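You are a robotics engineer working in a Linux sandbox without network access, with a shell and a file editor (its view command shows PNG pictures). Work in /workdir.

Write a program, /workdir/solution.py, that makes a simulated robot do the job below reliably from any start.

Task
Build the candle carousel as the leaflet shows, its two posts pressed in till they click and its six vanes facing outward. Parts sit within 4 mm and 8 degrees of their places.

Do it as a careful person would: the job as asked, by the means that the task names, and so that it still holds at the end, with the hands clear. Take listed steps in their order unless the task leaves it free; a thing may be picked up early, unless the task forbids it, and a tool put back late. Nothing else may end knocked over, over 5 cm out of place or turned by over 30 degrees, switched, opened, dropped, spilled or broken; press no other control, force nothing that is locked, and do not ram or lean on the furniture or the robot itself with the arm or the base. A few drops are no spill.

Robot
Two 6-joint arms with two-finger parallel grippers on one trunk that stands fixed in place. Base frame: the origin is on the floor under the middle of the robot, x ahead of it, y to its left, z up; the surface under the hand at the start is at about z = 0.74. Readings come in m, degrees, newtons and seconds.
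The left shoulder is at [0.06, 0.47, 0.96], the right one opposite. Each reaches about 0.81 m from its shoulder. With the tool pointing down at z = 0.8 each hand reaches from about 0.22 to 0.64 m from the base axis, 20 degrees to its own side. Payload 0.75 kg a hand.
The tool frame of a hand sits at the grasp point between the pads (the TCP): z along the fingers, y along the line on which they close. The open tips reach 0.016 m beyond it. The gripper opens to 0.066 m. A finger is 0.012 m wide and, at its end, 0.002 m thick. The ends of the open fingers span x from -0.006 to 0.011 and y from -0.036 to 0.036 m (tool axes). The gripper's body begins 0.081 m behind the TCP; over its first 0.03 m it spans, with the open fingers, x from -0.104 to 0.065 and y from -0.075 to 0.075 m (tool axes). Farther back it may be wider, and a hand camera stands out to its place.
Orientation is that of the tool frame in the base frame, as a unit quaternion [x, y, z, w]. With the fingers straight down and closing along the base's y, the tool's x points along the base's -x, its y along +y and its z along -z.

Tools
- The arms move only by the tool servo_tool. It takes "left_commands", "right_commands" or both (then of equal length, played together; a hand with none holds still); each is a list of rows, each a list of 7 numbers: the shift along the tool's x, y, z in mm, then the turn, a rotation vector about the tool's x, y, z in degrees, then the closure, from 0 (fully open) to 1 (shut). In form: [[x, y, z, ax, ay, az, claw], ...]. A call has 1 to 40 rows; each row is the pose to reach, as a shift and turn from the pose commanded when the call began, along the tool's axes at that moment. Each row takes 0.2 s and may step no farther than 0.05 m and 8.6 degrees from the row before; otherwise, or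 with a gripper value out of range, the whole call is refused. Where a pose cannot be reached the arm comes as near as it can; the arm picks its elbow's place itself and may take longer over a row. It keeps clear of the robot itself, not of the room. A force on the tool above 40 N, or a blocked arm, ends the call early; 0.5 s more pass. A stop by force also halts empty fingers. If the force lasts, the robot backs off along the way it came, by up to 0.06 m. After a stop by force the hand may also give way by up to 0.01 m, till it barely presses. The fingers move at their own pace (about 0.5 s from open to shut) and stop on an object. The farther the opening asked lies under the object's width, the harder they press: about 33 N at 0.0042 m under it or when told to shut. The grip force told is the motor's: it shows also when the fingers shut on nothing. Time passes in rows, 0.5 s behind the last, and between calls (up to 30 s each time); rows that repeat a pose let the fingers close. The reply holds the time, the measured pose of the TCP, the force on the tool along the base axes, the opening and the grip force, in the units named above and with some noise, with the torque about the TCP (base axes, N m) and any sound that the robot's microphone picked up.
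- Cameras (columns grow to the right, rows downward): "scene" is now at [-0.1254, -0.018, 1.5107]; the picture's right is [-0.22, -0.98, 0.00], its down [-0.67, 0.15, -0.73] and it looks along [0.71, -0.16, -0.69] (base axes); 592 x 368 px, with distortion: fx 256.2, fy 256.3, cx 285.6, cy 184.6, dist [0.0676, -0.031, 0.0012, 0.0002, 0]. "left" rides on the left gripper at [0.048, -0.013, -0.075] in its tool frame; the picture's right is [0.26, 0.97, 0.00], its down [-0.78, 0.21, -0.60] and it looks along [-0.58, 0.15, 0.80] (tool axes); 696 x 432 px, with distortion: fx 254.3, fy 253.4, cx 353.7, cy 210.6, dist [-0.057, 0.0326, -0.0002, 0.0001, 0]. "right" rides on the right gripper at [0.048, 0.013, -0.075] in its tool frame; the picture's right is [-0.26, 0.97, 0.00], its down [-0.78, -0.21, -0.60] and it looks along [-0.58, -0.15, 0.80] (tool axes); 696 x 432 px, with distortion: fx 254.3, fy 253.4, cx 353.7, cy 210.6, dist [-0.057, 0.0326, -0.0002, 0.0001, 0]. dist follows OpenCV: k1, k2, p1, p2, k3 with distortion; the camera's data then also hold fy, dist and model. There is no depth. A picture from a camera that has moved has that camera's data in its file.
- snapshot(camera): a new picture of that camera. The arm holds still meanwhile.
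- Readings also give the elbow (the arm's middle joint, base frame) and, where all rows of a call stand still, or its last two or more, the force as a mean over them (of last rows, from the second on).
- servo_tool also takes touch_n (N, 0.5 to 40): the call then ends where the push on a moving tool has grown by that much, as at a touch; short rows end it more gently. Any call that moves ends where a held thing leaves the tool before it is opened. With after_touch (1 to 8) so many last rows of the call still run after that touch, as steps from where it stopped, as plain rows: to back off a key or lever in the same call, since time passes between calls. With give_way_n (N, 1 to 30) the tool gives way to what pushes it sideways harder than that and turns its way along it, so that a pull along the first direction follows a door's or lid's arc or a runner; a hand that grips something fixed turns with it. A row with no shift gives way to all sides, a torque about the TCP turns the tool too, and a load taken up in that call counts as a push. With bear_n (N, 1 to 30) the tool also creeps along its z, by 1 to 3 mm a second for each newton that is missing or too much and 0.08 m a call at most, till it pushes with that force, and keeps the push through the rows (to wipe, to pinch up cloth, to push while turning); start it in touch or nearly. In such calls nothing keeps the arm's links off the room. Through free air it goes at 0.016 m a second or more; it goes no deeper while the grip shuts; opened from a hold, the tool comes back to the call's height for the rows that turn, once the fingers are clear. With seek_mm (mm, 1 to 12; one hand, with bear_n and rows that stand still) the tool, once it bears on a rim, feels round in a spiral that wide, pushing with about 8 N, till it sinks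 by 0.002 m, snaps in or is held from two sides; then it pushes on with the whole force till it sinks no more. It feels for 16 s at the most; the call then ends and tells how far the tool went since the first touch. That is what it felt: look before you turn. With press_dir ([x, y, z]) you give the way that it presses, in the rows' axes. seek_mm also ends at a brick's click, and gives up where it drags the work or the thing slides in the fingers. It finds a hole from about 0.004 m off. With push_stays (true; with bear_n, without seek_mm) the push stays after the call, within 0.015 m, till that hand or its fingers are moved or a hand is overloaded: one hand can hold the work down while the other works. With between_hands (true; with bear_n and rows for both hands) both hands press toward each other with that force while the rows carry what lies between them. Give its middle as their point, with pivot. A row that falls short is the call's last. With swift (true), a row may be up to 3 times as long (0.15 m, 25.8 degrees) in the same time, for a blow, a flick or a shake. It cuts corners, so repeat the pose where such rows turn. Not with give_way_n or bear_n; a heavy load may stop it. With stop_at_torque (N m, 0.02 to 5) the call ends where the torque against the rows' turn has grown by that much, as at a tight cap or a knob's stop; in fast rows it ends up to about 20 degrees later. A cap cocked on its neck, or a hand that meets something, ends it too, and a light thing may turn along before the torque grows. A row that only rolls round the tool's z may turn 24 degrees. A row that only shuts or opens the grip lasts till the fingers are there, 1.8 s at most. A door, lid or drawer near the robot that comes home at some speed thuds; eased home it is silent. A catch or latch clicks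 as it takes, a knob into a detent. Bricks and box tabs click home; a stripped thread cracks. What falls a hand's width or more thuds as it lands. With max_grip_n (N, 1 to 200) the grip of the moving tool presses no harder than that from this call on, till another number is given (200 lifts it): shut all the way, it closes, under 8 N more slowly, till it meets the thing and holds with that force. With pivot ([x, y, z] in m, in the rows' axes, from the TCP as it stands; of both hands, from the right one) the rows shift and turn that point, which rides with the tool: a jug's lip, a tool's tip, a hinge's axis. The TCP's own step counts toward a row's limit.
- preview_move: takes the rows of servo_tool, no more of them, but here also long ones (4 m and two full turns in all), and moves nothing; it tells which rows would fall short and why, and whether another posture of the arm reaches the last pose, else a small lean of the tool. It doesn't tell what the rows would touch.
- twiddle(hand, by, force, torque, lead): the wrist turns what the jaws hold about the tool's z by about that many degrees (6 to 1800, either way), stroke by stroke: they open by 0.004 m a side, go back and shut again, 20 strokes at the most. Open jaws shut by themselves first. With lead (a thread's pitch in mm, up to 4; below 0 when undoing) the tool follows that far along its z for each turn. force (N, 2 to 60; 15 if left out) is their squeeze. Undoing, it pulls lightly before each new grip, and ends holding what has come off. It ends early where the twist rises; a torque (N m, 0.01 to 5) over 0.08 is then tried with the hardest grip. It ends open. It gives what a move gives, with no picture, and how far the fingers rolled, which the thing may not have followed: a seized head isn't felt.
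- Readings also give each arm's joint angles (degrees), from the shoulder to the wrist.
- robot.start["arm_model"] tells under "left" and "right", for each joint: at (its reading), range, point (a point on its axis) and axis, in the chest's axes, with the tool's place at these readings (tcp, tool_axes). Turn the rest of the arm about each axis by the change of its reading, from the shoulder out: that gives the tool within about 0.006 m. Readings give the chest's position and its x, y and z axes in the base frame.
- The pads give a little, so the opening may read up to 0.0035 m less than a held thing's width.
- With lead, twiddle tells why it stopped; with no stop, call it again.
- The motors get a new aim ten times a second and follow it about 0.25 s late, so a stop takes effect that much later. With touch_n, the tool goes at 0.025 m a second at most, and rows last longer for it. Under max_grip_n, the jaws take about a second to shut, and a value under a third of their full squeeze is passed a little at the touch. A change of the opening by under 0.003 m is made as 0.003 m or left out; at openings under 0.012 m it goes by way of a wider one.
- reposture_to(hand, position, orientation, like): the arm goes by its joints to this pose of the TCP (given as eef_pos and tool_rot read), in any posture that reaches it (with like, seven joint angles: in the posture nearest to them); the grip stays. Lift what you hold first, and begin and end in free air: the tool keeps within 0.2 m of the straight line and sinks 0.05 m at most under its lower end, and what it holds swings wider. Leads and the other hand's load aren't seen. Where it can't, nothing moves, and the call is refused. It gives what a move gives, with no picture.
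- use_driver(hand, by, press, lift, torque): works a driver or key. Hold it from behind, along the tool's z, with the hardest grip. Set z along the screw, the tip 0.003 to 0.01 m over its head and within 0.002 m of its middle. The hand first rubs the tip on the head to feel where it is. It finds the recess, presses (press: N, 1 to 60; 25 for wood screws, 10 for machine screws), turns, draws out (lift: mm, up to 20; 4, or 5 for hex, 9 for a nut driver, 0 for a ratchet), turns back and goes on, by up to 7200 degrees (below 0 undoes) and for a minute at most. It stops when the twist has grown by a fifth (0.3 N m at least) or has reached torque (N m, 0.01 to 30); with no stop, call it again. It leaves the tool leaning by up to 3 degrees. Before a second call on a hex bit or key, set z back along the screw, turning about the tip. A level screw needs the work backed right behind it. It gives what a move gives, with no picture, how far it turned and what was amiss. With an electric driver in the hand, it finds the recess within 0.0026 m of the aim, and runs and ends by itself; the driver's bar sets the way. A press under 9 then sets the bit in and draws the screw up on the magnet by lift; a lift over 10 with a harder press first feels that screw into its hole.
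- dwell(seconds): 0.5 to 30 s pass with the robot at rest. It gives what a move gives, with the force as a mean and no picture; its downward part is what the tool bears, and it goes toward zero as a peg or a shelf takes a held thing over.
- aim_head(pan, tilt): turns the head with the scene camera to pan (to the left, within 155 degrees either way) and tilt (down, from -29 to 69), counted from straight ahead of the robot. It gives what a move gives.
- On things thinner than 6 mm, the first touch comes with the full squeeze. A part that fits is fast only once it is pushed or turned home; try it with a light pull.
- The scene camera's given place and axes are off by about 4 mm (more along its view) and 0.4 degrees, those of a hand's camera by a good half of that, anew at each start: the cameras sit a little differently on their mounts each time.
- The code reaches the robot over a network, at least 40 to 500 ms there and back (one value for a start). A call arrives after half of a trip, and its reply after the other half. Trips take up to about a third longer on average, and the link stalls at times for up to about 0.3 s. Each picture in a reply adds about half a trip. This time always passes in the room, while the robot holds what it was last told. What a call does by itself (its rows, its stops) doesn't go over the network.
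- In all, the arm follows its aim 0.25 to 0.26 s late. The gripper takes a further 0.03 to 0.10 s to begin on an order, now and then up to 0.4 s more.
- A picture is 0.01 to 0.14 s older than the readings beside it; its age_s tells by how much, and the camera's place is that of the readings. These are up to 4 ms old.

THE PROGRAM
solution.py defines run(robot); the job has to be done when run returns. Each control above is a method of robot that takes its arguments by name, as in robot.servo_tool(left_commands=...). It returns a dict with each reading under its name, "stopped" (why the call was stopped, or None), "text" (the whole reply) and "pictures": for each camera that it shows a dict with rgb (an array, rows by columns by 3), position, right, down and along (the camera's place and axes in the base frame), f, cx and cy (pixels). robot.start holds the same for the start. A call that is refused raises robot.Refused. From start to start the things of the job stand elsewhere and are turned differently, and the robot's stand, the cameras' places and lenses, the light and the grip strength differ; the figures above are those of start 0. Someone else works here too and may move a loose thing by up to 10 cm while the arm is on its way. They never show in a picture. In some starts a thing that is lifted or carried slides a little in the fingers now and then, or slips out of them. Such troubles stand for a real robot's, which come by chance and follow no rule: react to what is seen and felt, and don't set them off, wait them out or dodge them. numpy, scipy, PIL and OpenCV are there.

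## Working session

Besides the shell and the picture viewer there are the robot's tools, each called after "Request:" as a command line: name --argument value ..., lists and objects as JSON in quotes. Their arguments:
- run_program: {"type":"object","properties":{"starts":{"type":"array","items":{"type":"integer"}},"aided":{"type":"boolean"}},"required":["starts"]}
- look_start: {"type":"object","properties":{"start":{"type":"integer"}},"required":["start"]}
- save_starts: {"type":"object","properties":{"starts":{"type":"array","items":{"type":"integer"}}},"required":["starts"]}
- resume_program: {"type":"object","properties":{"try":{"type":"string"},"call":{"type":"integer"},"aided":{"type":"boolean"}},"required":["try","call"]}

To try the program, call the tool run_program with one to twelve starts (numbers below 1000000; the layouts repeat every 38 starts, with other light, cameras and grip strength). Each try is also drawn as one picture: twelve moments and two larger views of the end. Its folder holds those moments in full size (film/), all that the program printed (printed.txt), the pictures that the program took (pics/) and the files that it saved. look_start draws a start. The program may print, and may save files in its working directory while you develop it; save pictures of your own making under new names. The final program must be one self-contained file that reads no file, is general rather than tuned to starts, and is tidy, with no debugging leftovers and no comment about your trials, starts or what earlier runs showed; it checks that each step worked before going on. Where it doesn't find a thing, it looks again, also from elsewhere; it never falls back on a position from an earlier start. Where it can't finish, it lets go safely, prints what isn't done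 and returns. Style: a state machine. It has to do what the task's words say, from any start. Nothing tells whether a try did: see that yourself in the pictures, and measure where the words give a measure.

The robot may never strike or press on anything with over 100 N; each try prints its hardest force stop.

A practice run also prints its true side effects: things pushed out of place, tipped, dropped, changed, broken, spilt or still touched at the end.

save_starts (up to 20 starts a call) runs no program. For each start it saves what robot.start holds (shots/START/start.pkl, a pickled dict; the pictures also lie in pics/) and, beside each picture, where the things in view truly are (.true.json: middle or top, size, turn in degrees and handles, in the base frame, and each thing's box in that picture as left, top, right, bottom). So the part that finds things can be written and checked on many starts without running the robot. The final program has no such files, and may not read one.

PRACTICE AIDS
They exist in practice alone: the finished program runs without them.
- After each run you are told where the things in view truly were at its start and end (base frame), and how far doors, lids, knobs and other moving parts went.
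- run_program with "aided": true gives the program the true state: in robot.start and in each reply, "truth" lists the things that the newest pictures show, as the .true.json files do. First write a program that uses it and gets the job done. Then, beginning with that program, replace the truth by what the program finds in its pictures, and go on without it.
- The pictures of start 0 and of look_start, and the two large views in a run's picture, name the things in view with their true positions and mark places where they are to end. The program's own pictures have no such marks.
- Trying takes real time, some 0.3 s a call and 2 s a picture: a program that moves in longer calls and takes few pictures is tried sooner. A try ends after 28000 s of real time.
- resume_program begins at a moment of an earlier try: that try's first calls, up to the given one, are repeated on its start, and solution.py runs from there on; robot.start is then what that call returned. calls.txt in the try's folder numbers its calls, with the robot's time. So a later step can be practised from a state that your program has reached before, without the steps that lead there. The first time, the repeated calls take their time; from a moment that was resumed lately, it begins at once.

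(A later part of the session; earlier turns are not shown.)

```bash
cd /workdir; cat src/e_arm.py src/f_plan.py
```

```text
# ----------------------------------------------------------------------------- arms

SHOULDERS = {"left": np.array([0.06, 0.47, 0.96]), "right": np.array([0.06, -0.47, 0.96])}
UPPER, BEND, FORE, HAND = np.hypot(0.3, 0.05955), np.arctan2(0.05955, 0.3), 0.3, 0.1997
LIMITS = np.array([[-120, -95, 20, -160, 10, -168], [120, 66, 160, 160, 120, 168]]) * DEG
FULL_OPENING = 0.066
STIFFNESS = np.array([43, 265, 227, 10.4, 37, 10.4])           # N m a radian
MASSES = (0.8, (0, 0, 0.18)), (0.75, (0, 0, 0.15)), (0.85, (-0.008, 0, -0.115))
SAG = np.array([0, 0.17, 0.1, 0.6, 0.45, 0.6]) * DEG            # for each N m of weight
FRICTION = np.array([0.13, 0.55, 0.38, 0.18, 0.22, 0.18]) * DEG
LOADED_FRICTION = np.array([0, 0.075, 0, 0, 0, 0]) * DEG
CALIBRATION = np.array([7 * MM] * 3 + [0.6 * DEG] * 3 + [3 * DEG] * 6 + [2 * MM] * 3 + [0.25 * DEG] * 3)
STEADINESS = np.diag([0.3 * MM] * 3 + [0.06 * DEG] * 3) ** 2


def links(q):
    """The poses of upper arm, forearm and tool, seen from the shoulder."""
    q = np.moveaxis(q, -1, 0)
    upper, fore = euler("ZY", q[0], q[1] + BEND), euler("ZY", q[0], q[1] + q[2])
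    hand = fore @ euler("ZYZ", *q[3:])
    elbow = upper[..., 2] * UPPER
    return pose(upper), pose(fore, elbow), pose(hand, elbow + fore[..., 2] * FORE + hand[..., 2] * HAND)


def joints_for(T):
    """The joint angles that give a tool pose seen from the shoulder; NaN where it is out of reach."""
    x, y, z = np.moveaxis(T[..., :3, 3] - T[..., :3, 2] * HAND, -1, 0)
    cos = (x * x + y * y + z * z - UPPER ** 2 - FORE ** 2) / (2 * UPPER * FORE)
    bend, swing = np.arccos(np.clip(cos, -1, 1)), np.arctan2(y, x)
    lean = np.arctan2(np.hypot(x, y), z) - np.arctan2(FORE * np.sin(bend), UPPER + FORE * np.cos(bend))
    M = np.swapaxes(euler("ZY", swing, lean + bend), -1, -2) @ T[..., :3, :3]
    q = np.stack([swing, lean - BEND, bend + BEND, np.arctan2(M[..., 1, 2], M[..., 0, 2]),
                  np.arccos(np.clip(M[..., 2, 2], -1, 1)), np.arctan2(M[..., 2, 1], -M[..., 2, 0])], -1)
    return np.where((cos > 1)[..., None], np.nan, q)


def jacobian(q):
    return gap(links(q + 1e-6 * np.eye(6))[2], links(q)[2]).T / 1e-6


def lead(q, slack):
    """How far the joints' aims lie beyond their angles, against the arm's weight and their friction."""
    probes = np.asarray(q)[..., None, :] + np.vstack([np.zeros(6), 1e-6 * np.eye(6)])
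    energy = 9.81 * sum(mass * apply(T, middle)[..., 2] for T, (mass, middle) in zip(links(probes), MASSES))
    burden = (energy[..., 1:] - energy[..., :1]) / 1e-6
    return SAG * burden + slack * (FRICTION + LOADED_FRICTION * np.abs(burden))


def hand_bodies(T, opening):
    fingers = [Body(shape, T @ pose(p=Y * side * opening / 2), halo=1 * MM) for shape, side in zip(FINGERS, (1, -1))]
    return fingers + [Body(PALM, T, halo=3 * MM)]


class Trouble(Exception):
    """A step went wrong in a way that a fresh look may mend."""


class Arm:
    """One arm: where it truly is, as its camera has taught, and how to move it against its friction."""

    def __init__(self, robot, side):
        self.robot, self.side = robot, side
        self.shoulder = pose(p=SHOULDERS[side])
        self.stand = self.shoulder.copy()
        self.errors = np.zeros(18)  # of the stand, the joints' zeros and the camera's mount
        self.doubt = np.diag(CALIBRATION ** 2)
        self.sightings = []
        self.slack = np.zeros(6)    # from -1 to 1: which way each joint's friction is taken up
        self.rest = np.array([-15 * np.sign(SHOULDERS[side][1]), -25, 100, 0, 85, 0]) * DEG
        self.claw = 0.0
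        self.clicks = 0
        self.held = None
        self.other = None
        self.read(robot.start)
        self.aim = self.q + lead(self.q, 0)
        self.mount = inv(self.reading) @ camera_pose(robot.start["pictures"][side])

    def read(self, reply):
        self.reply = reply
        self.reading = pose(Rotation.from_quat(reply[self.side + "_tool_rot"]).as_matrix(), reply[self.side + "_eef_pos"])
        self.q = joints_for(inv(self.shoulder) @ self.reading)
        self.opening = reply[self.side + "_grip_width"]

    def servo(self, rows, **options):
        reply = self.robot.servo_tool(**{self.side + "_commands": rows}, **options)
        self.read(reply)
        self.other.read(reply)
        self.clicks += "snap" in reply["text"]
        if reply["stopped"]:
            self.slack, self.aim = np.zeros(6), self.q
        return not reply["stopped"]

    def links(self, q=None, errors=None):
        errors = self.errors if errors is None else errors
        stand = nudged(self.stand, errors[..., :6])
        return [stand @ T for T in links((self.q if q is None else q) + errors[..., 6:12])]

    def tool(self, q=None):
        return self.links(q)[2]

    def lens(self, errors=None):
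        """The camera's pose in the tool frame."""
        return nudged(self.mount, (self.errors if errors is None else errors)[..., 12:])

    def solve(self, T):
        """Joint readings for tool poses in the world; NaN where the joints' ranges forbid them."""
        q = joints_for(inv(nudged(self.stand, self.errors[:6])) @ T) - self.errors[6:12]
        return np.where(np.all((q > LIMITS[0]) & (q < LIMITS[1]), -1, keepdims=True), q, np.nan)

    def bodies(self):
        upper, fore, tool = self.links()
        return hand_bodies(tool, self.opening) + [Body(UPPER_ARM, upper, halo=5 * MM), Body(FOREARM, fore, halo=5 * MM)]

    def camera(self, q):
        """The camera's pose at joint readings q, and how it changes with each of the errors."""
        errors = self.errors + np.vstack([np.zeros(18), 1e-6 * np.eye(18)])
        T = self.links(np.asarray(q)[..., None, :], errors)[2] @ self.lens(errors)
        return T[..., 0, :, :], np.swapaxes(gap(T[..., 1:, :, :], T[..., :1, :, :]), -1, -2) / 1e-6

    def vagueness(self):
        """How far the tool may lie from where it is thought to be."""
        J = self.camera(self.q)[1][:3]
        return np.sqrt(np.linalg.eigvalsh(J @ self.doubt @ J.T)[-1])

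    def learn(self, q, T, spread):
        """Fits the errors anew, with one more sighting of the camera's true pose."""
        self.sightings.append((q, T, np.linalg.inv(spread + STEADINESS)))
        q, T, weight = map(np.array, zip(*self.sightings))
        for _ in range(3):
            expected, J = self.camera(q)
            miss = gap(T, expected)
            trust = 1 / (1 + np.einsum("ni,nij,nj->n", miss, weight, miss) / 30 * (len(q) > 5))
            JW = np.swapaxes(J, 1, 2) @ weight * trust[:, None, None]
            self.doubt = np.linalg.inv((JW @ J).sum(0) + np.diag(CALIBRATION ** -2))
            self.errors = self.errors + self.doubt @ (np.einsum("nij,nj->i", JW, miss) - self.errors / CALIBRATION ** 2)

    def send(self, goals):
        """Moves the joints' aims through the given ones, a row each where the rows' limits allow."""
        aims = [self.aim]
        for goal in goals:
            for n in itertools.count(1):
                steps = np.linspace(aims[-1], goal, n + 1)
                T = links(steps)[2]
                step = gap(T[1:], T[:-1])
                if norm(step[:, :3]).max() < 0.049 and norm(step[:, 3:]).max() < 8.4 * DEG:
                    break
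            aims += list(steps[1:])
        T = links(np.array(aims))[2]
        for first in range(0, len(T) - 1, 40):
            rows = inv(T[first]) @ T[first + 1:first + 41]
            rows = np.c_[rows[:, :3, 3] / MM, turn_of(rows[:, :3, :3]) / DEG, np.full(len(rows), self.claw)]
            self.aim = aims[first + len(rows)]
            if not self.servo(rows.tolist()):
                raise Trouble(f"the {self.side} arm was stopped: {self.reply['stopped']}")

    def follow(self, path, speed=1.0, touching=False):
        """Moves through joint readings, taking up each joint's friction the way it is to go.

        A move that may end `touching` something keeps its push, which the next move gives up.
        """
        path = np.vstack([self.q, path])
        fine = np.vstack([np.linspace(a, b, 8, endpoint=False) for a, b in zip(path, path[1:])] + [path[-1]])
        T = links(fine)[2]
        step = gap(T[1:], T[:-1])
        length = np.r_[0, np.cumsum(np.maximum(norm(step[:, :3]) / 0.044, norm(step[:, 3:]) / (7.6 * DEG)) + 1e-9)]
        pace = np.ones(int(np.ceil(length[-1] / speed)))
        pace = np.r_[0.5, pace, 0.5, 0.2] if len(pace) > 1 and speed > 0.2 else pace
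        marks = np.r_[0, np.cumsum(pace)] / pace.sum() * length[-1]
        rows = np.stack([np.interp(marks, length, column) for column in fine.T], 1)
        slack = [self.slack]
        for change in np.diff(rows, axis=0):
            slack.append(slack[-1] + np.clip(np.abs(change) / (0.06 * DEG), 0, 1) * (np.sign(change) - slack[-1]))
        self.slack = slack[-1]
        self.send(rows + lead(rows, np.array([slack[1]] + slack[1:])))
        if not touching:
            idle = lead(self.q, 0)
            moved = ((self.q - path[0]) * self.slack > 0.2 * DEG) & (np.abs(self.slack) > 0.7)
            felt = np.clip((self.aim - self.q - idle) / (lead(self.q, 1) - idle), -1, 1)
            self.slack = np.where(moved, np.sign(self.slack), felt)
            self.aim = self.q + lead(self.q, self.slack)

    def postures(self, *poses):
        """The joint readings along straight lines through tool poses."""
        way, poses = [], (self.tool(), *poses)
        for start, end in zip(poses, poses[1:]):
            step = gap(end, start)
            n = 1 + int(max(norm(step[:3]) / 0.012, norm(step[3:]) / (3 * DEG)))
            way += list(nudged(start, np.outer(np.arange(1, n + 1) / n, step)))
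        path = self.solve(np.array(way))
        if not np.abs(np.diff(np.vstack([self.q, path]), axis=0)).max() < 60 * DEG:
            raise Trouble(f"the {self.side} arm is at the end of its reach")
        return path

    def line(self, *poses, speed=0.25, touching=False):
        self.follow(self.postures(*poses), speed, touching)

    def peck(self, T, lift):
        """Rises above a tool pose and comes down on it, each time with the joints' friction set alike."""
        top, bottom = self.postures(shifted(T, lift))[-1], self.postures(T)[-1]
        self.slack = np.clip((bottom - top) / (0.15 * DEG), -1, 1)
        way = np.linspace(top, bottom, 5)
        self.send([top + lead(top, -self.slack)] * 2 + list(way + lead(way, self.slack)))

    def bear(self, q, force):
        """Pushes with a force, given in the world, from the posture q."""
        aim = q + lead(q, 0) + jacobian(q)[:3].T @ (self.stand[:3, :3].T @ force) / STIFFNESS
        self.slack = np.zeros(6)
        self.send([*np.linspace(self.aim, aim, 4)[1:], aim, aim])

    def relax(self):
        """Gives up any push, so that the arm neither creeps nor springs."""
        self.slack = np.zeros(6)
        self.send(np.linspace(self.aim, self.q + lead(self.q, 0), 3)[1:])

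    def grip(self, opening, force=200):
        self.claw = float(np.clip(1 - opening / FULL_OPENING, 0, 1))
        self.servo([[0.0] * 6 + [self.claw]] * 2, max_grip_n=force)
# ----------------------------------------------------------------------------- grasps and room to move

TIP = np.array([2.0, 0, 16]) * MM  # the middle of the fingertips in the tool frame
BACK_OFF = 0.04
PLAY = 0.011                       # how much wider than a thing the fingers open
TURNS = pose(turn(Z, np.arange(24) * 15 * DEG))
SYMMETRY = dict(tealight=TURNS, post=TURNS, rotor=TURNS, tree=TURNS, hub=TURNS, bridge=TURNS[::12], vane=TURNS[:1])
Grasp = collections.namedtuple("Grasp", "T width cost firm")


def pinches(point, width, tilts, depths, R=np.eye(3), cost=0.0, firm=True, sides=(0,)):
    """Tool poses that close along R's y on a point, leaning from R's -z, with the tips `depths` mm past it."""
    for tilt, depth, side in itertools.product(tilts, depths, sides):
        axes = R @ turn(Y, tilt * DEG) @ turn(Z, side * DEG) @ DOWN
        T = pose(axes, np.array(point) * MM - axes @ (TIP - Z * depth * MM))
        yield Grasp(T, width * MM, cost + 0.15 * (max(depths) - depth) + 0.3 * abs(tilt) / 90, firm)


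def grasps_of(kind):
    slight, steep, any_way = np.arange(-50, 51, 10), np.arange(-60, 61, 15), np.arange(-180, 180, 20)
    across, both = turn(Z, 90 * DEG), (0, 180)
    if kind == "tealight":
        found = [*pinches((0, 0, 10), 38, slight, (1, 3)),
                 *pinches((0, 0, 6), 38, 180 + slight, (2,), firm=False)]
    elif kind == "post":
        found = [g for z in (35, 60, 85, 105) for g in pinches((0, 0, z), 16, any_way, (6,))]
    elif kind == "rotor":
        found = [g for z in (50, 85) for g in pinches((0, 0, z), 14, any_way, (6,))]
    elif kind == "tree":
        found = [*pinches((0, 0, 24), 19, any_way, (5,)), *pinches((0, 0, 12), 23, any_way, (2,), cost=0.5)]
    elif kind == "bridge":
        found = [g for y in (-50, -25, 0, 25, 50)
                 for g in pinches((0, y, 4.4), 24, steep, (2,), across, abs(y) / 50, sides=both)]
    elif kind == "hub":
        found = [*pinches((0, 0, 24), 19.2, np.arange(-70, 71, 10), (5,)),
                 *pinches((34, 0, 7.6), 15.2, (60, 90, 120), (4,), turn(X, 90 * DEG), 1.0, False, both)]
    else:
        found = [*pinches((0, 0, 28), 11.7, slight, (5,), sides=both),
                 *pinches((0, 0, 24), 11.7, any_way[np.abs(any_way) > 50], (4,), cost=0.5, firm=False, sides=both)]
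        for x in (32, 50):
            found += pinches((x, 0, BLADE_HEIGHT), 2, any_way, (3,), BLADE @ turn(X, 90 * DEG), 0.5, False, both)
    found = Grasp(*map(np.array, zip(*found)))
    fits = hand_room(found.T, found.width + PLAY, [Body(SHAPES[kind], np.eye(4))], 2 * MM) > 0.5 * MM
    return Grasp(*(values[fits] for values in found))


def clearance(shape, T, obstacles, far):
    """For each pose of a shape, how far it stays from the obstacles, up to `far`."""
    least = np.full(len(T), far)
    for body in obstacles:
        local = inv(body.T) @ T
        near = np.flatnonzero(body.shape.distance(apply(local, shape.middle), shape.radius + far) < shape.radius + far)
        for some in np.array_split(near, 1 + len(near) // 100) if len(near) else ():
            distance = body.shape.distance(apply(local[some], shape.skin).reshape(-1, 3), far)
            least[some] = np.minimum(least[some], distance.reshape(len(some), -1).min(1))
    return least


def hand_room(T, opening, obstacles, far):
    apart = np.multiply.outer(opening * np.ones(len(T)) / 2, Y)
    room = clearance(PALM, T, obstacles, far + 5 * MM) - 5 * MM
    for shape, side in zip(FINGERS, (1, -1)):
        on = room > 0
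        room[on] = np.minimum(room[on], clearance(shape, T[on] @ pose(p=side * apart[on]), obstacles, far))
    return room


GRASPS = {kind: grasps_of(kind) for kind in SHAPES}


def arm_room(arm, q, opening, obstacles, far, load=None):
    """How far the arm, and a part that it holds, stay from the obstacles at each posture."""
    upper, fore, tool = arm.links(q)
    room = hand_room(tool, opening, obstacles, far)
    for shape, T in [(FOREARM, fore), (UPPER_ARM, upper)] + ([(load.shape, tool @ load.grasp)] if load else []):
        on = room > 0
        room[on] = np.minimum(room[on], clearance(shape, T[on], obstacles, far))
    return room


def strain(q):
    """How awkward postures are: stretched, with the wrist straight or twisted, or near a joint's end."""
    q = q / DEG
    cost = (np.maximum(42 - q[..., 2], 0) / 14) ** 2 + (np.maximum(32 - q[..., 4], 0) / 12) ** 2
    cost += (q[..., 3] / 90) ** 2 + (q[..., 5] / 200) ** 2 + (np.maximum(np.abs(q[..., 5]) - 145, 0) / 15) ** 2
    return np.nan_to_num(cost + (np.maximum(q[..., 4] - 105, 0) / 10) ** 2, nan=np.inf)


def backed(T, by=BACK_OFF):
    return T @ pose(p=-Z * by)


def reaching(arm, places, grasps, rise, obstacles):
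    """The cost of each grasp (rows) on a part at each place (columns).

    The hand has to get there open, straight along its fingers, and to move the part by `rise`.
    """
    T = places[None] @ grasps.T[:, None]
    q = arm.solve(np.stack([T, backed(T, BACK_OFF / 2), backed(T), shifted(T, rise)], 2))
    cost = strain(q).max(2) + 0.5 * strain(q[:, :, 0])
    cost[~(np.abs(q - q[:, :, :1]).max((2, 3)) < 50 * DEG)] = np.inf
    opening = np.broadcast_to(grasps.width[:, None] + PLAY, cost.shape)
    for stage, least in enumerate((0.6 * MM, 2 * MM, 5 * MM, 2 * MM)):
        on = np.isfinite(cost)
        room = arm_room(arm, q[:, :, stage][on], opening[on], obstacles, least + 4 * MM)
        cost[on] += np.where(room > least, ((least + 4 * MM - room) / (4 * MM)) ** 2, np.inf)
    return cost


@functools.cache
def pairings(kind):
    """The cost of one hand with each grasp meeting the other with each grasp, at each of the part's like turns."""
    grasps, spins = GRASPS[kind], SYMMETRY[kind][::3] if len(SYMMETRY[kind]) > 2 else SYMMETRY[kind]
    cost = np.full((len(grasps.T), len(grasps.T), len(spins)), np.inf)
    if kind != "tealight":
        for i, (T, width) in enumerate(zip(grasps.T, grasps.width)):
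            cost[i] = meeting(T, width, spins[None] @ grasps.T[:, None], grasps.width[:, None])
    return cost, spins


def meeting(T, width, others, widths):
    """The cost of a hand at T meeting a second one at each of the other poses, on the same part."""
    apart = angle(others[..., :3, 2], T[:3, 2]) / DEG
    cost = np.where(apart > 65, (np.maximum(110 - apart, 0) / 45) ** 2, np.inf)
    openings = np.broadcast_to(widths + PLAY, cost.shape)
    for first, second in ((T, others), (T, backed(others, 0.02)), (backed(T, 0.02), others)):
        on = np.isfinite(cost)
        room = hand_room(second[on], openings[on], hand_bodies(first, width + PLAY), 12 * MM)
        cost[on] += np.where(room > 4 * MM, ((12 * MM - room) / (8 * MM)) ** 2, np.inf)
    return cost


def route(arm, goal, obstacles, margin=0.015):
    """Joint postures that lead the arm clear of the obstacles to a goal, or None."""
    chance = np.random.default_rng(0)
    levers = np.array([0.6, 0.6, 0.45, 0.2, 0.2, 0.12])
    ends = np.array([arm.q, goal])
    at_ends, places = arm_room(arm, ends, arm.opening, obstacles, margin, arm.held), arm.tool(ends)[:, :3, 3]

    def clear(a, b):
        q = np.linspace(a, b, 2 + int(np.abs(b - a) @ levers / 0.014))[1:]
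        from_ends = norm(arm.tool(q)[:, None, :3, 3] - places)
        needed = np.minimum((0.8 * at_ends - 1 * MM + 0.1 * from_ends).min(1), 0.9 * margin)
        return all(np.all(arm_room(arm, q[k::4], arm.opening, obstacles, margin, arm.held) > needed[k::4])
                   for k in range(min(4, len(q))))

    def shortened(path):
        if len(path) < 3:
            return path[1:]
        k = next(k for k in range(len(path) - 1, 0, -1) if k == 1 or clear(path[0], path[k]))
        return [path[k]] + shortened(path[k:])

    if clear(*ends):
        return [goal]
    trees = [[[q]] for q in ends]  # the ways that lead out from either end
    for attempt in range(400):
        own, other = trees[attempt % 2], trees[1 - attempt % 2]
        way = own[chance.integers(len(own))]
        if chance.random() < 0.5:
            T = backed(arm.tool(way[-1]), chance.uniform(0, 0.06))
            q = arm.solve(shifted(T, chance.normal(size=3) * 0.015 + Z * chance.uniform(0, 0.08)))
        else:
            lift = chance.uniform(0, 30) * np.array([0, -1, 0.4, 0, 0.3, 0])
            q = np.clip(way[-1] + (lift + chance.normal(size=6) * min(attempt / 4, 15)) * DEG, *LIMITS)
        if np.isfinite(q).all() and clear(way[-1], q):
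            own.append(way + [q])
            for meet in (other[0], other[-1], max(other, key=lambda way: arm.tool(way[-1])[2, 3]))[:len(other)]:
                if clear(q, meet[-1]):
                    path = own[-1] + meet[::-1]
                    return shortened(path[::-1] if attempt % 2 else path)
    return None


def facing(point, distances, elevations, rolls=(0, 45, -45, 90, -90, 180)):
    """Tool poses from which the hand's camera sees a point beyond the fingertips."""
    ways = itertools.product(np.arange(0, 360, 20), elevations, rolls, distances)
    azimuth, elevation, roll, distance = np.array(list(ways), float).T
    R = euler("ZYZ", azimuth * DEG, (elevation - 90) * DEG, roll * DEG) @ DOWN
    return pose(R, point - (R @ np.c_[0.02 + 0 * distance, 0 * distance, distance][..., None])[..., 0])
```

```bash
cd /workdir; cat src/g_shop.py
```

```text
# ----------------------------------------------------------------------------- the workshop

class Part(Body):
    def __init__(self, kind, T):
        super().__init__(SHAPES[kind], T)
        self.kind = kind
        self.grasp = None   # its pose in the frame of the tool that holds it
        self.width = None   # where it is held
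        self.seat = None    # where it has been built in
        self.parent = None  # the part that it rides on, at the pose `local`
        self.local = None
        self.clicked = False


class Workshop:
    """The robot and what it knows of the bench."""

    def __init__(self, robot):
        self.robot = robot
        self.arms = [Arm(robot, side) for side in SHOULDERS]
        self.arms[0].other, self.arms[1].other = self.arms[::-1]
        self.kit, self.room = Body(KIT, np.eye(4)), Body(ROOM, np.eye(4))
        self.base = Body(DECK, np.eye(4))
        self.parts = []
        self.chance = np.random.default_rng(0)
        self.setbacks = 0  # in the step at hand; they make the choices vary
        self.unknown = [Body(HAZE, np.eye(4))]

    def carry(self):
        for arm in self.arms:
            if arm.held:
                arm.held.T = arm.tool() @ arm.held.grasp
        for part in self.parts:
            if part.parent:
                part.T = part.parent.T @ part.local

    def things(self, *without):
        self.carry()
        return [self.kit, self.room, self.base] + [part for part in self.parts if part not in without]

    def obstacles(self, arm, *without):
        return self.things(arm.held, *without) + self.unknown + arm.other.bodies()

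    def screen(self, view, doubt=0.0):
        """Tells a view where the robot stands in it; `doubt` widens the other arm's share."""
        for arm in self.arms:
            for body in arm.bodies():
                own = view.arm is arm
                if not own or body.shape in FINGERS:
                    body.halo += 0 if own else doubt
                    view.screens.append(body)
        view.screens.append(self.base)

    def find_kit(self):
        """Finds the mat with the base in the head's picture and makes that the world frame."""
        view = View(self.robot.snapshot(camera="scene")["pictures"]["scene"], hold=holding(4, 0.4))
        eye, start = view.T, pose(p=(0.48, 0, MAT_HEIGHT))
        kit = Body(KIT, start)
        view.free &= ~view.covered([body for arm in self.arms for body in arm.bodies()], 6)
        x, y, spin = grid((0.15, 0.01), (0.3, 0.01), (18 * DEG, 3 * DEG)).T
        cameras = start @ inv(pose(turn(Z, spin), start[:3, 3] + np.c_[x, y, 0 * x])) @ eye
        found = eye @ inv(view.best_camera(kit, cameras, 3)) @ start
        kit = Body(KIT, found, holding((20, 20, 2), (0.1, 0.1, 5)))
        fit([view], [kit], reaches=(6, 4, 3, 2, 2, 2))
        if agreement([view], kit)[0] < 0.45:
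            return False
        self.base.T = inv(kit.T)
        for arm in self.arms:
            arm.stand = self.base.T @ arm.shoulder
        return True

    def overview(self):
        picture = self.robot.snapshot(camera="scene")["pictures"]["scene"]
        view = View(picture, self.base.T @ camera_pose(picture), holding(4, 0.4))
        self.screen(view, 5 * MM)
        fit([view], [self.kit], self.things(self.room), (4, 3, 2, 2))
        view.hold = None
        return view

    def shoot(self, arm):
        """A picture of a hand's camera, placed by the kit in it, which also teaches the arm its errors."""
        picture = self.robot.snapshot(camera=arm.side)["pictures"][arm.side]
        arm.q = joints_for(inv(arm.shoulder) @ camera_pose(picture) @ inv(arm.mount))
        expected, J = arm.camera(arm.q)
        spread = np.sqrt(np.diag(J @ arm.doubt @ J.T))
        lost = spread[3:].max() > 0.4 * DEG
        view = View(picture, expected, holding(3 + 2 * spread[:3] / MM, 0.6 + 2 * spread[3:] / DEG), arm)
        self.screen(view, 4 * arm.other.vagueness())
        if lost:
            fingers, view.screens = view.screens, []
            view.free &= ~view.covered(fingers, 10)
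            for slack, span, step in ((4, min(3 * spread[3:].max() / DEG, 9), 1), (2, 1, 0.5)):
                swing = turn(grid((span, step), (span, step), (span, 2 * step)) * DEG)
                view.T = view.best_camera(self.kit, view.T @ pose(swing), slack)
        known = [part for part in self.things() if isinstance(part, Part)]
        fit([view], [self.kit], known, (12, 10, 8, 6, 4, 3, 2, 2) if lost else (4, 3, 2, 2))
        share, count = agreement([view], self.kit, known)
        view.hold = None
        if share > 0.6 and count > 100:
            arm.learn(arm.q, view.T, view.spread)
            expected = arm.camera(arm.q)[0]
            view.T = nudged(expected, STEADINESS @ np.linalg.solve(STEADINESS + view.spread, gap(view.T, expected)))
        else:
            view.T = expected
        view.screens = []
        self.screen(view, 4 * arm.other.vagueness())
        return view

    def travel(self, arm, q, *without):
        path = route(arm, q, self.obstacles(arm, *without)) if np.isfinite(q).all() else None
        if path is None:
            raise Trouble(f"the {arm.side} arm finds no way")
        arm.follow(path, 0.7 if arm.held else 1.0)
        if norm(arm.tool()[:3, 3] - arm.tool(q)[:3, 3]) > 0.025:
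            raise Trouble(f"the {arm.side} arm fell short")

    def park(self, arm):
        if np.abs(arm.q - arm.rest).max() > 10 * DEG:
            self.travel(arm, arm.rest)

    def whim(self, cost):
        return cost + 0.4 * min(self.setbacks, 4) * self.chance.random(np.shape(cost))

    def vantage(self, arm, marks, unlike, more=()):
        """The posture from which the arm's camera sees some points well and crosswise to another, or None."""
        point = marks.mean(0)
        T = facing(point, (0.05, 0.08, 0.12, 0.18, 0.25), (5, 20, 35, 50))
        q = arm.solve(T)
        eye = apply(T, arm.lens()[:3, 3])
        cost = 0.4 * strain(q) + 8 * norm(eye - point) + 0.1 * norm(q - arm.q)
        cost = self.whim(cost + 2 * (unit(eye - point) @ unit(unlike - point)) ** 2)
        few = np.argsort(np.nan_to_num(cost, nan=np.inf))[:min(np.isfinite(cost).sum(), 1000)]
        obstacles = self.obstacles(arm) + list(more)
        few = few[arm_room(arm, q[few], arm.opening, obstacles, 0.03, arm.held) > 0.025]
        best, least = None, np.inf
        for i in few[:150]:
            if cost[i] < least:
                hidden = np.zeros(len(marks), bool)
                for body in obstacles:
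                    hidden |= body.shape.hides(apply(inv(body.T), marks), apply(inv(body.T), eye[i]), body.halo)
                if cost[i] + 6 * hidden.mean() < least:
                    best, least = q[i], cost[i] + 6 * hidden.mean()
        return best

    def tour(self, arm, spots, distances, count, views):
        """Adds up to `count` pictures that show the spots best from where the views so far do not."""
        points = spots[np.random.default_rng(len(views)).permutation(len(spots))[:30]]
        T = np.vstack([facing(point, distances, (50, 70, 85))[k % 3::3] for k, point in enumerate(points)])
        q = arm.solve(T)
        q = q[strain(q) < 1.5]
        q = q[::1 + len(q) // 1200]
        margin = 0.025 + min(2 * arm.vagueness(), 0.035)
        q = q[arm_room(arm, q, arm.opening, self.obstacles(arm), margin + 0.01, arm.held) > margin]
        cameras = arm.tool(q) @ arm.lens()
        blank = View(self.robot.start["pictures"][arm.side], arm.lens())
        blank.free &= ~blank.covered(hand_bodies(np.eye(4), arm.opening)[:2], 15)
        uv, depth = blank.project(spots, cameras)
        rays = cameras[:, None, :3, 3] - spots
        gain = blank.at(blank.free, uv, False) * (depth > 0.05) / (1 + (norm(rays) / 0.4) ** 4)
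        counted = 0
        for _ in range(count if len(q) else 0):
            for view in views[counted:]:
                ray = view.T[:3, 3] - spots
                shown = view.at(view.free, view.project(spots)[0], False) & view.shows(spots, self.parts)
                alike = np.maximum(np.sum(unit(rays) * unit(ray), -1), 0) ** 6
                gain = gain * (1 - shown / (1 + (norm(ray) / 0.5) ** 4) * (0.5 + 0.45 * alike))
            counted = len(views)
            worth = gain.sum(1) / (1 + 0.3 * strain(q) + 0.1 * norm(q - arm.q))
            self.travel(arm, q[np.argmax(worth)])
            views.append(self.shoot(arm))
            gain[np.argmax(worth)] = 0

    def judge(self, kind, T, views, reaches=(5, 4, 3, 2, 2)):
        """Fits a guessed part to the pictures; gives it with its merit."""
        part, bodies = Part(kind, T), [body for body in self.things() if body is not self.room]
        seeing = [views[i] for i in witnesses(views, apply(T, part.shape.middle + Z * 0.012), self.parts, 6)]
        if not seeing or clearance(part.shape, T[None], self.parts, 1 * MM)[0] < -5 * MM:
            return 0, part
        part.hold = holding(4, 8, lever=T[:3, :3] @ part.shape.middle)
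        fit(seeing, [part], bodies, reaches)
        part.hold = None
        merit, count = verdict(part, seeing, bodies)
        support = clearance(part.shape, part.T[None], self.things(), 0.02)[0]
        return merit * count / (count + 6) - 0.03 * max(support / MM - 1.5, 0), part

    def search(self, kind, views, spots, wanted):
        """Finds up to so many more parts of a kind, in the racks or near some spots."""
        racked = [pose(turn(Z, spin * DEG), np.array(at) * MM) for *at, spin in RACKED.get(kind, ())]
        found = []
        for loose in (False, True):
            if len(found) < wanted:
                poses = distinct(kind, guesses(kind, views, spots, [self.kit, *self.parts]), 8 + 6 * wanted) if loose else racked
                judged = sorted((self.judge(kind, T, views) for T in poses), key=lambda pair: -pair[0])
                for merit, part in judged:
                    if merit > 0.5 and len(found) < wanted and clearance(part.shape, part.T[None], self.parts, MM) > -2.5 * MM:
                        found.append(part)
                        self.parts.append(part)
        return found

    def refit(self, parts, views, holds, reaches=(6, 4, 3, 2, 2)):
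        """Fits known parts to new pictures, and gives the merit of each."""
        bodies = self.things(self.room)
        for part, hold in zip(parts, holds):
            part.prior, part.hold = part.T.copy(), hold
        fit(views, parts, bodies, reaches)
        for part in parts:
            part.hold = None
            if part.parent:
                part.local = inv(part.parent.T) @ part.T
            for arm in self.arms:
                if arm.held is part:
                    part.grasp = inv(arm.tool()) @ part.T
        self.carry()
        return [verdict(part, views, bodies) for part in parts]

    def riders(self, parent):
        return [part for part in self.parts if part.parent is parent]

    def track(self, parent, views):
        """Follows the rotor or the hub, which may have spun, with what rides on it."""
        spins = np.arange(-180, 180, 2)
        score = -0.0004 * np.abs(spins) - 0.04 * np.minimum(np.abs(spins) / 10, 1)
        loose = holding((1.5, 1.5, 1), (2, 2, 0.01), parent.T[:3, :3]) if parent.kind == "hub" else \
            holding((0.5, 0.5, 1), (3, 3, 0.01), parent.T[:3, :3])
        self.refit([parent], views, [loose], (8, 6, 4, 3))
        T = parent.T @ pose(turn(Z, spins * DEG))
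        riders = self.riders(parent)
        for view in views:
            score = score + Evidence(view, parent.kind, (), 1).marks(T) / len(views)
            evidence = Evidence(view, riders[0].kind, (), 3) if riders else None
            for rider in riders:
                score = score + evidence.score(T @ rider.local)[:, 0] / len(views)
        parent.T = T[np.argmax(score)]
        return self.refit([parent], views, [holding(0.7, (1, 1, 3), parent.T[:3, :3])], (4, 3, 2, 2))[0]

    def feel(self, arm, views):
        """Finds how a held part lies in the fingers, between which it may have slid and swung."""
        self.carry()
        part, tool = arm.held, arm.tool()
        pinch = apply(tool, TIP - Z * 0.004)

        def settled(T):
            part.grasp = inv(tool) @ T
            hold = holding((1.5, 0.5, 1.5), (1.5, 4, 1.5), tool[:3, :3], pinch - T[:3, 3])
            return self.refit([part], views, [hold], (8, 6, 4, 3, 2, 2))[0][0], part.T

        start = part.T
        merit, T = settled(start)
        if merit < 0.6:
            x, z, swing = grid((0.015, 0.003), (0.015, 0.003), (60 * DEG, 4 * DEG)).T
            tip = pose(p=TIP - Z * 0.004)
            tries = tool @ tip @ pose(turn(Y, swing), np.c_[x, 0 * x, z]) @ inv(tool @ tip) @ start
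            score = sum(Evidence(view, part.kind, (), 3).score(tries)[:, 0] for view in views)
            for k in np.argsort(-score)[:24:4]:
                better, there = settled(tries[k])
                if better > merit + 0.08:
                    merit, T = better, there
        part.grasp = inv(tool) @ T
        self.carry()
        return merit
```

```bash
cd /workdir; cat src/h_hands.py
```

```text
# ----------------------------------------------------------------------------- what the hands can do

RISE = 0.03 * Z
HANDOVER = 3.0  # what passing a part to the other hand costs, beside awkward postures and narrow room
SQUEEZE = collections.defaultdict(lambda: 200, tealight=10)
ANY_WAY = Rotation.from_quat(np.random.default_rng(0).normal(size=(1200, 4))).as_matrix()


def one_grasp(T, width):
    return Grasp(T[None], np.array([width]), np.zeros(1), np.ones(1, bool))


class Hands(Workshop):
    def lose(self, part, why):
        """Forgets where a part is, so that it will be looked for, first where it was last."""
        self.carry()
        self.parts.remove(part)
        self.last_seen[part.kind] = apply(part.T, part.shape.middle)
        for arm in self.arms:
            arm.held = None if arm.held is part else arm.held
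        for rider in self.riders(part):
            rider.parent = rider.seat = None
        raise Trouble(f"a {part.kind} {why}")

    def widest(self, T, width, part, more=()):
        """How far the fingers may open round a part."""
        openings = np.minimum(width + np.array([1, 1.5, 2, 2.5]) * PLAY, FULL_OPENING)
        room = hand_room(np.array([T] * 4), openings, self.things(part) + list(more), 6 * MM)
        return openings[max(np.sum(np.cumprod(room > 5 * MM)) - 1, 0)]

    def close_on(self, arm, part, G, width):
        """Brings the hand to the pose G on a part, steering by its camera, and shuts it there."""
        giver = arm.other.held is part
        arm.grip(self.widest(part.T @ G, width, part, arm.other.bodies()))
        self.travel(arm, arm.solve(backed(part.T @ G)))
        for distance, within in ((BACK_OFF, 0), (0.012, 2.5 * MM), (0.012, 3 * MM), (0, 2.5 * MM), (0, 0)):
            if distance == BACK_OFF or within == 0:
                view = self.shoot(arm)
                hold = holding(2.5, 4, lever=part.T[:3, :3] @ part.shape.middle)
                merit, count = self.refit([part], [view], [hold], (8, 6, 4, 3, 2, 2))[0]
                note(f"  sees {part.kind}", gap(part.T, part.prior) / U, "%.2f %d" % (merit, count))
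                if merit < 0.35 and count > 12 and not giver:
                    arm.line(backed(part.T @ G))
                    self.lose(part, "is not where it was")
            goal = backed(part.T @ G, distance)
            for _ in range(2):
                if within and norm(gap(goal, arm.tool())[:3]) > within:
                    arm.line(goal, speed=0.2)
                    note("  at", distance, gap(arm.tool(), goal) / U)
        arm.relax()
        arm.grip(0, SQUEEZE[part.kind])
        note("  closed", arm.opening, gap(arm.tool(), part.T @ G) / U)
        if not -5.5 * MM < arm.opening - width < 3 * MM:
            self.let_go(arm, width, part)
            raise Trouble(f"the fingers missed a {part.kind}")
        off = gap(inv(part.T @ G) @ arm.tool() @ pose(p=TIP), pose(p=TIP)) * [1, 0, 1, 0, 1, 0]
        return inv(G @ nudged(pose(p=TIP), off) @ pose(p=-TIP))

    def let_go(self, arm, width, part):
        arm.relax()
        self.carry()
        arm.held, T = None, arm.tool()
        arm.grip(self.widest(T, width, part, arm.other.bodies()))
        arm.line(backed(T, 0.012), backed(T), speed=0.2)

    def check_hold(self, arm, views=()):
        merit = self.feel(arm, [self.shoot(arm), *views])
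        note("  holds %.2f" % merit, arm.opening, apply(inv(arm.held.grasp), TIP) / MM, inv(arm.held.grasp)[:3, 2])
        if merit < 0.35 or arm.opening < arm.held.width - 6 * MM:
            self.lose(arm.held, "slipped from the fingers")

    def pick(self, arm, part, G, width):
        self.park(arm.other)
        part.grasp, part.width = self.close_on(arm, part, G, width), width
        arm.held, part.parent, part.seat = part, None, None
        arm.line(shifted(arm.tool(), RISE), speed=0.15)
        self.check_hold(arm)

    def hand_over(self, giver, G, width):
        """Passes the held part to the other hand, which takes it with the grasp G."""
        part, taker = giver.held, giver.other
        middle = self.base.T[1, 3]
        places = [(x, middle + y, z) for x in (-0.14, -0.08) for y in (-0.1, 0, 0.1) for z in (0.13, 0.2, 0.27)]
        T = pose(ANY_WAY, np.array(places)[:, None] - ANY_WAY @ part.shape.middle).reshape(-1, 4, 4)
        q = np.array([giver.solve(T @ inv(part.grasp)), giver.solve(backed(T @ inv(part.grasp))),
                      taker.solve(T @ G), taker.solve(backed(T @ G))])
        cost = self.whim(strain(q).sum(0) / 2 + 4 * T[:, 2, 3] + 0.1 * norm(q[0] - giver.q))
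        few = np.argsort(np.nan_to_num(cost, nan=np.inf))[:min(np.isfinite(cost).sum(), 400)]
        for arm, postures in zip((giver, giver, taker, taker), q):
            few = few[arm_room(arm, postures[few], width + PLAY, self.things(part), 0.03, arm.held) > 0.025]
        if not len(few):
            raise Trouble(f"the hands find no place to pass a {part.kind}")
        note("meet", cost[few[0]], T[few[0], :3, 3] / MM, q[0, few[0]] / DEG, q[2, few[0]] / DEG)
        self.park(taker)
        self.travel(giver, q[0, few[0]])
        giver.relax()
        self.check_hold(giver)
        grasp = self.close_on(taker, part, G, width)
        self.let_go(giver, part.width, part)
        taker.held, part.grasp, part.width = part, grasp, width
        self.check_hold(taker, [self.shoot(giver)])
        self.park(giver)

    def lay_down(self, arm):
        """Puts the held part on the mat where it has room and, if that can be, where the other hand can take it."""
        part, grasps = arm.held, GRASPS[arm.held.kind]
        R = attitudes(part.kind)
        height = R[:, 2] @ part.shape.middle - (part.shape.corners @ R[:, 2].T).min(0)
        R = R[height < height.min() + 1.5 * MM] if part.kind != "rotor" else R[R[:, 2, 2] > 0.85]
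        R = (R[:, None] @ SYMMETRY[part.kind][::2, :3, :3]).reshape(-1, 3, 3)
        R = R[self.chance.permutation(len(R))[:60]]
        lying = pose(R, -R @ part.shape.middle * [1, 1, 0] - np.outer((part.shape.corners @ R[:, 2].T).min(0), Z))
        spots = grid((0.09, 0.015), (0.3, 0.015), (0, 1)) - X * 0.08
        spots = spots[spots[:, 0] > MAT[0] * MM + 0.02 + part.shape.radius / 2]
        lifted = spots + Z * (part.shape.radius + 0.02)
        room = np.min([body.shape.distance((spots + Z * 0.012 - body.T[:3, 3]) @ body.T[:3, :3], 0.06)
                       for body in self.parts if body is not part] + [KIT_ITEMS.distance(spots + Z * 0.008, 0.06)], 0)
        far = np.max([norm(lifted - other.stand[:3, 3]) for other in self.arms], 0)
        spots = spots[np.argsort(self.whim(10 * far + 80 * np.maximum(part.shape.radius + 0.02 - room, 0)))[:12]]
        T = shifted(lying, spots[:, None] + 1 * MM * Z).reshape(-1, 4, 4)
        cost = reaching(arm, T, one_grasp(inv(part.grasp), part.width), RISE, self.things(part))[0]
        cost += np.repeat(np.arange(len(spots)), len(lying)) * 0.1
        cost[clearance(part.shape, shifted(T, 3 * MM * Z), self.things(part), 3 * MM) < 2 * MM] = np.inf
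        if not np.isfinite(cost.min()):
            raise Trouble(f"no place is found to put a {part.kind} down")
        goal = T[np.argmin(cost)]
        self.park(arm.other)
        self.travel(arm, arm.solve(shifted(goal, RISE) @ inv(part.grasp)))
        self.check_hold(arm)
        for _ in range(3):
            if part.T[2, 3] - goal[2, 3] > 0.5 * MM:
                arm.line(shifted(goal, -2.5 * MM * Z) @ inv(part.grasp), speed=0.12, touching=True)
                self.carry()
        self.let_go(arm, part.width, part)
        self.confirm(part, [self.shoot(arm)])

    def confirm(self, part, views):
        """Sees where a part has come to rest."""
        hold = holding(3, 5, lever=part.T[:3, :3] @ part.shape.middle)
        merit, count = self.refit([part], views, [hold], (8, 6, 4, 3, 2, 2))[0]
        note(f"  rests", gap(part.T, part.prior) / U, "%.2f %d" % (merit, count), part.T[:3, 3] / MM, part.T[:3, 2] / DEG)
        if merit < 0.35 and count > 12:
            self.lose(part, "did not stay where it was put")

    def watch(self, arm, marks, more=()):
        """Brings the other hand's camera to where it sees some points, and gives the arms that look."""
        q = self.vantage(arm.other, marks, (arm.tool() @ arm.lens())[:3, 3], more)
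        if q is None:
            return [arm]
        self.travel(arm.other, q)
        arm.other.relax()
        return [arm, arm.other]

    def measure(self, arm, eyes, parent):
        """Sees how the held part, and the loose part that it is to go on, now lie."""
        views = [self.shoot(eye) for eye in eyes[::-1]]
        if parent:
            self.track(parent, views)
        before = arm.held.grasp
        merit = self.feel(arm, views)
        if merit < 0.35 or arm.opening < arm.held.width - 6 * MM:
            self.lose(arm.held, "slipped from the fingers")
        self.slid = (gap(arm.held.grasp, before) / U, round(merit, 2))

    def enter(self, arm, eyes, parent, mouth):
        """Pecks till the held part has gone in; `mouth` gives its pose where it just begins to."""
        part, bias, height = arm.held, np.zeros(3), 3 * MM

        def off():
            self.measure(arm, eyes, parent)
            return apply(inv(mouth()), part.T[:3, 3])

        for attempt in range(14):
            up = mouth()[:3, 2]
            arm.peck(mouth() @ pose(p=bias + Z * height) @ inv(part.grasp), up * (6.5 * MM + max(3 * MM - height, 0) / 2))
            miss = off()
            note("  peck", attempt, round(height / MM, 1), miss / MM, "bias", bias / MM, *self.slid, arm.reply[arm.side + "_contact_force"], parent.T[:3, 2] / DEG if parent else "")
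            touching = miss[2] < 0.6 * MM
            bias -= (miss - Z * height) * ([0.4, 0.4, 0] if touching else [0.7, 0.7, 0.6])
            bias = np.clip(bias, -6 * MM, 6 * MM)
            for _ in range(2):
                if -2.5 * MM < miss[2] < -0.5 * MM:
                    arm.line(mouth() @ pose(p=-miss * [0.5, 0.5, 0] - Z * 7 * MM) @ inv(part.grasp), speed=0.04, touching=True)
                    miss = off()
                    note("    coax", miss / MM, *self.slid, arm.reply[arm.side + "_contact_force"])
            if miss[2] <= -2.5 * MM:
                return
            if attempt > 0 or norm(miss[:2]) < 1 * MM:
                height = -3.5 * MM
        raise Trouble(f"a {part.kind} does not find its way in")

    def push_home(self, arm, eyes, parent, home, within=1.5 * MM):
        """Slides the held part down till it stops, and gives how far it stays above its home."""
        part, last = arm.held, np.inf
        for beyond in (3, 6, 9, 12):
            arm.line(home() @ pose(p=-Z * beyond * MM) @ inv(part.grasp), speed=0.08, touching=True)
            self.measure(arm, eyes, parent)
            miss = apply(inv(home()), part.T[:3, 3])
            note("  push", miss / MM, gap(part.T, home())[3:] / DEG, *self.slid, arm.reply[arm.side + "_contact_force"])
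            if miss[2] < within or last - miss[2] < 0.3 * MM:
                break
            last = miss[2]
        return miss[2]

    def press(self, post):
        """Takes a post that stands in its hole by its top peg, and presses on its shoulder till it clicks."""
        grasps = Grasp(*map(np.array, zip(*pinches((0, 0, 120.5), 7.8, np.arange(-50, 51, 10), (2,)))))
        costs = self.whim(np.array([reaching(arm, post.T @ TURNS, grasps, 0.005 * Z, self.things(post))
                                    + 4 * grasps.cost[:, None] for arm in self.arms]))
        if not np.isfinite(costs.min()):
            raise Trouble("no hand reaches the top of a post")
        a, i, k = np.unravel_index(np.argmin(costs), costs.shape)
        arm, G = self.arms[a], TURNS[k] @ grasps.T[i]
        note("press", arm.side, costs.min(), G[:3, 2])
        self.park(arm.other)
        self.close_on(arm, post, shifted(G, 2 * MM * Z), grasps.width[i])
        before, q = arm.clicks, arm.q
        for force in (8, 16, 24, 30, 35):
            if arm.clicks == before:
                arm.bear(q, -force * Z)
                note("  bear", force, gap(arm.tool(), post.T @ G) / U, arm.reply[arm.side + "_contact_force"])
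        post.clicked = arm.clicks > before
        self.let_go(arm, grasps.width[i], post)
        self.confirm(post, [self.shoot(arm)])

    def revolve(self, parent, by):
        """Turns the rotor or the hub about its axis, by as much of the angle as a hand can."""
        members = [parent] + self.riders(parent)
        obstacles = self.things(*members)
        for share in (1, 0.5, 0.25):
            arc = about(parent.T[:3, 3], turn(parent.T[:3, 2], np.linspace(0, by * share, 7)))
            options = []
            for arm, member in itertools.product(self.arms, members):
                grasps, spins = GRASPS[member.kind], SYMMETRY[member.kind]
                around = obstacles + [other for other in members if other is not member]
                cost = self.whim(reaching(arm, member.T @ spins, grasps, 0 * Z, around) + grasps.cost[:, None]
                                 + (member is not parent) + 2 * ~grasps.firm[:, None])
                for n in np.argsort(cost, None)[:min(np.isfinite(cost).sum(), 40)]:
                    i, k = np.unravel_index(n, cost.shape)
                    G = spins[k] @ grasps.T[i]
                    later = reaching(arm, arc[2::2] @ member.T, one_grasp(G, grasps.width[i]), 0 * Z, obstacles).max()
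                    if np.abs(np.diff(arm.solve(arc @ member.T @ G), axis=0)).max() < 40 * DEG:
                        options.append((cost[i, k] + later, arm, member, G, grasps.width[i]))
            cost, arm, member, G, width = min(options, key=lambda option: option[0], default=[np.inf] * 5)
            if np.isfinite(cost):
                break
        else:
            raise Trouble(f"no hand can turn the {parent.kind}")
        note("revolve", parent.kind, by / DEG, share, arm.side, member.kind, cost, apply(G, TIP) / MM, (member.T @ G)[:3, 2])
        self.park(arm.other)
        self.close_on(arm, member, G, width)
        start = arm.tool()
        arm.line(*arc[1:] @ start, speed=0.3)
        turned = gap(arm.tool(), start)[3:] @ parent.T[:3, 2]
        parent.T = parent.T @ pose(turn(Z, turned))
        self.let_go(arm, width, member)
        self.track(parent, [self.shoot(arm)])
        note("  turned", turned / DEG, yaw_of(parent.T) / DEG)
```

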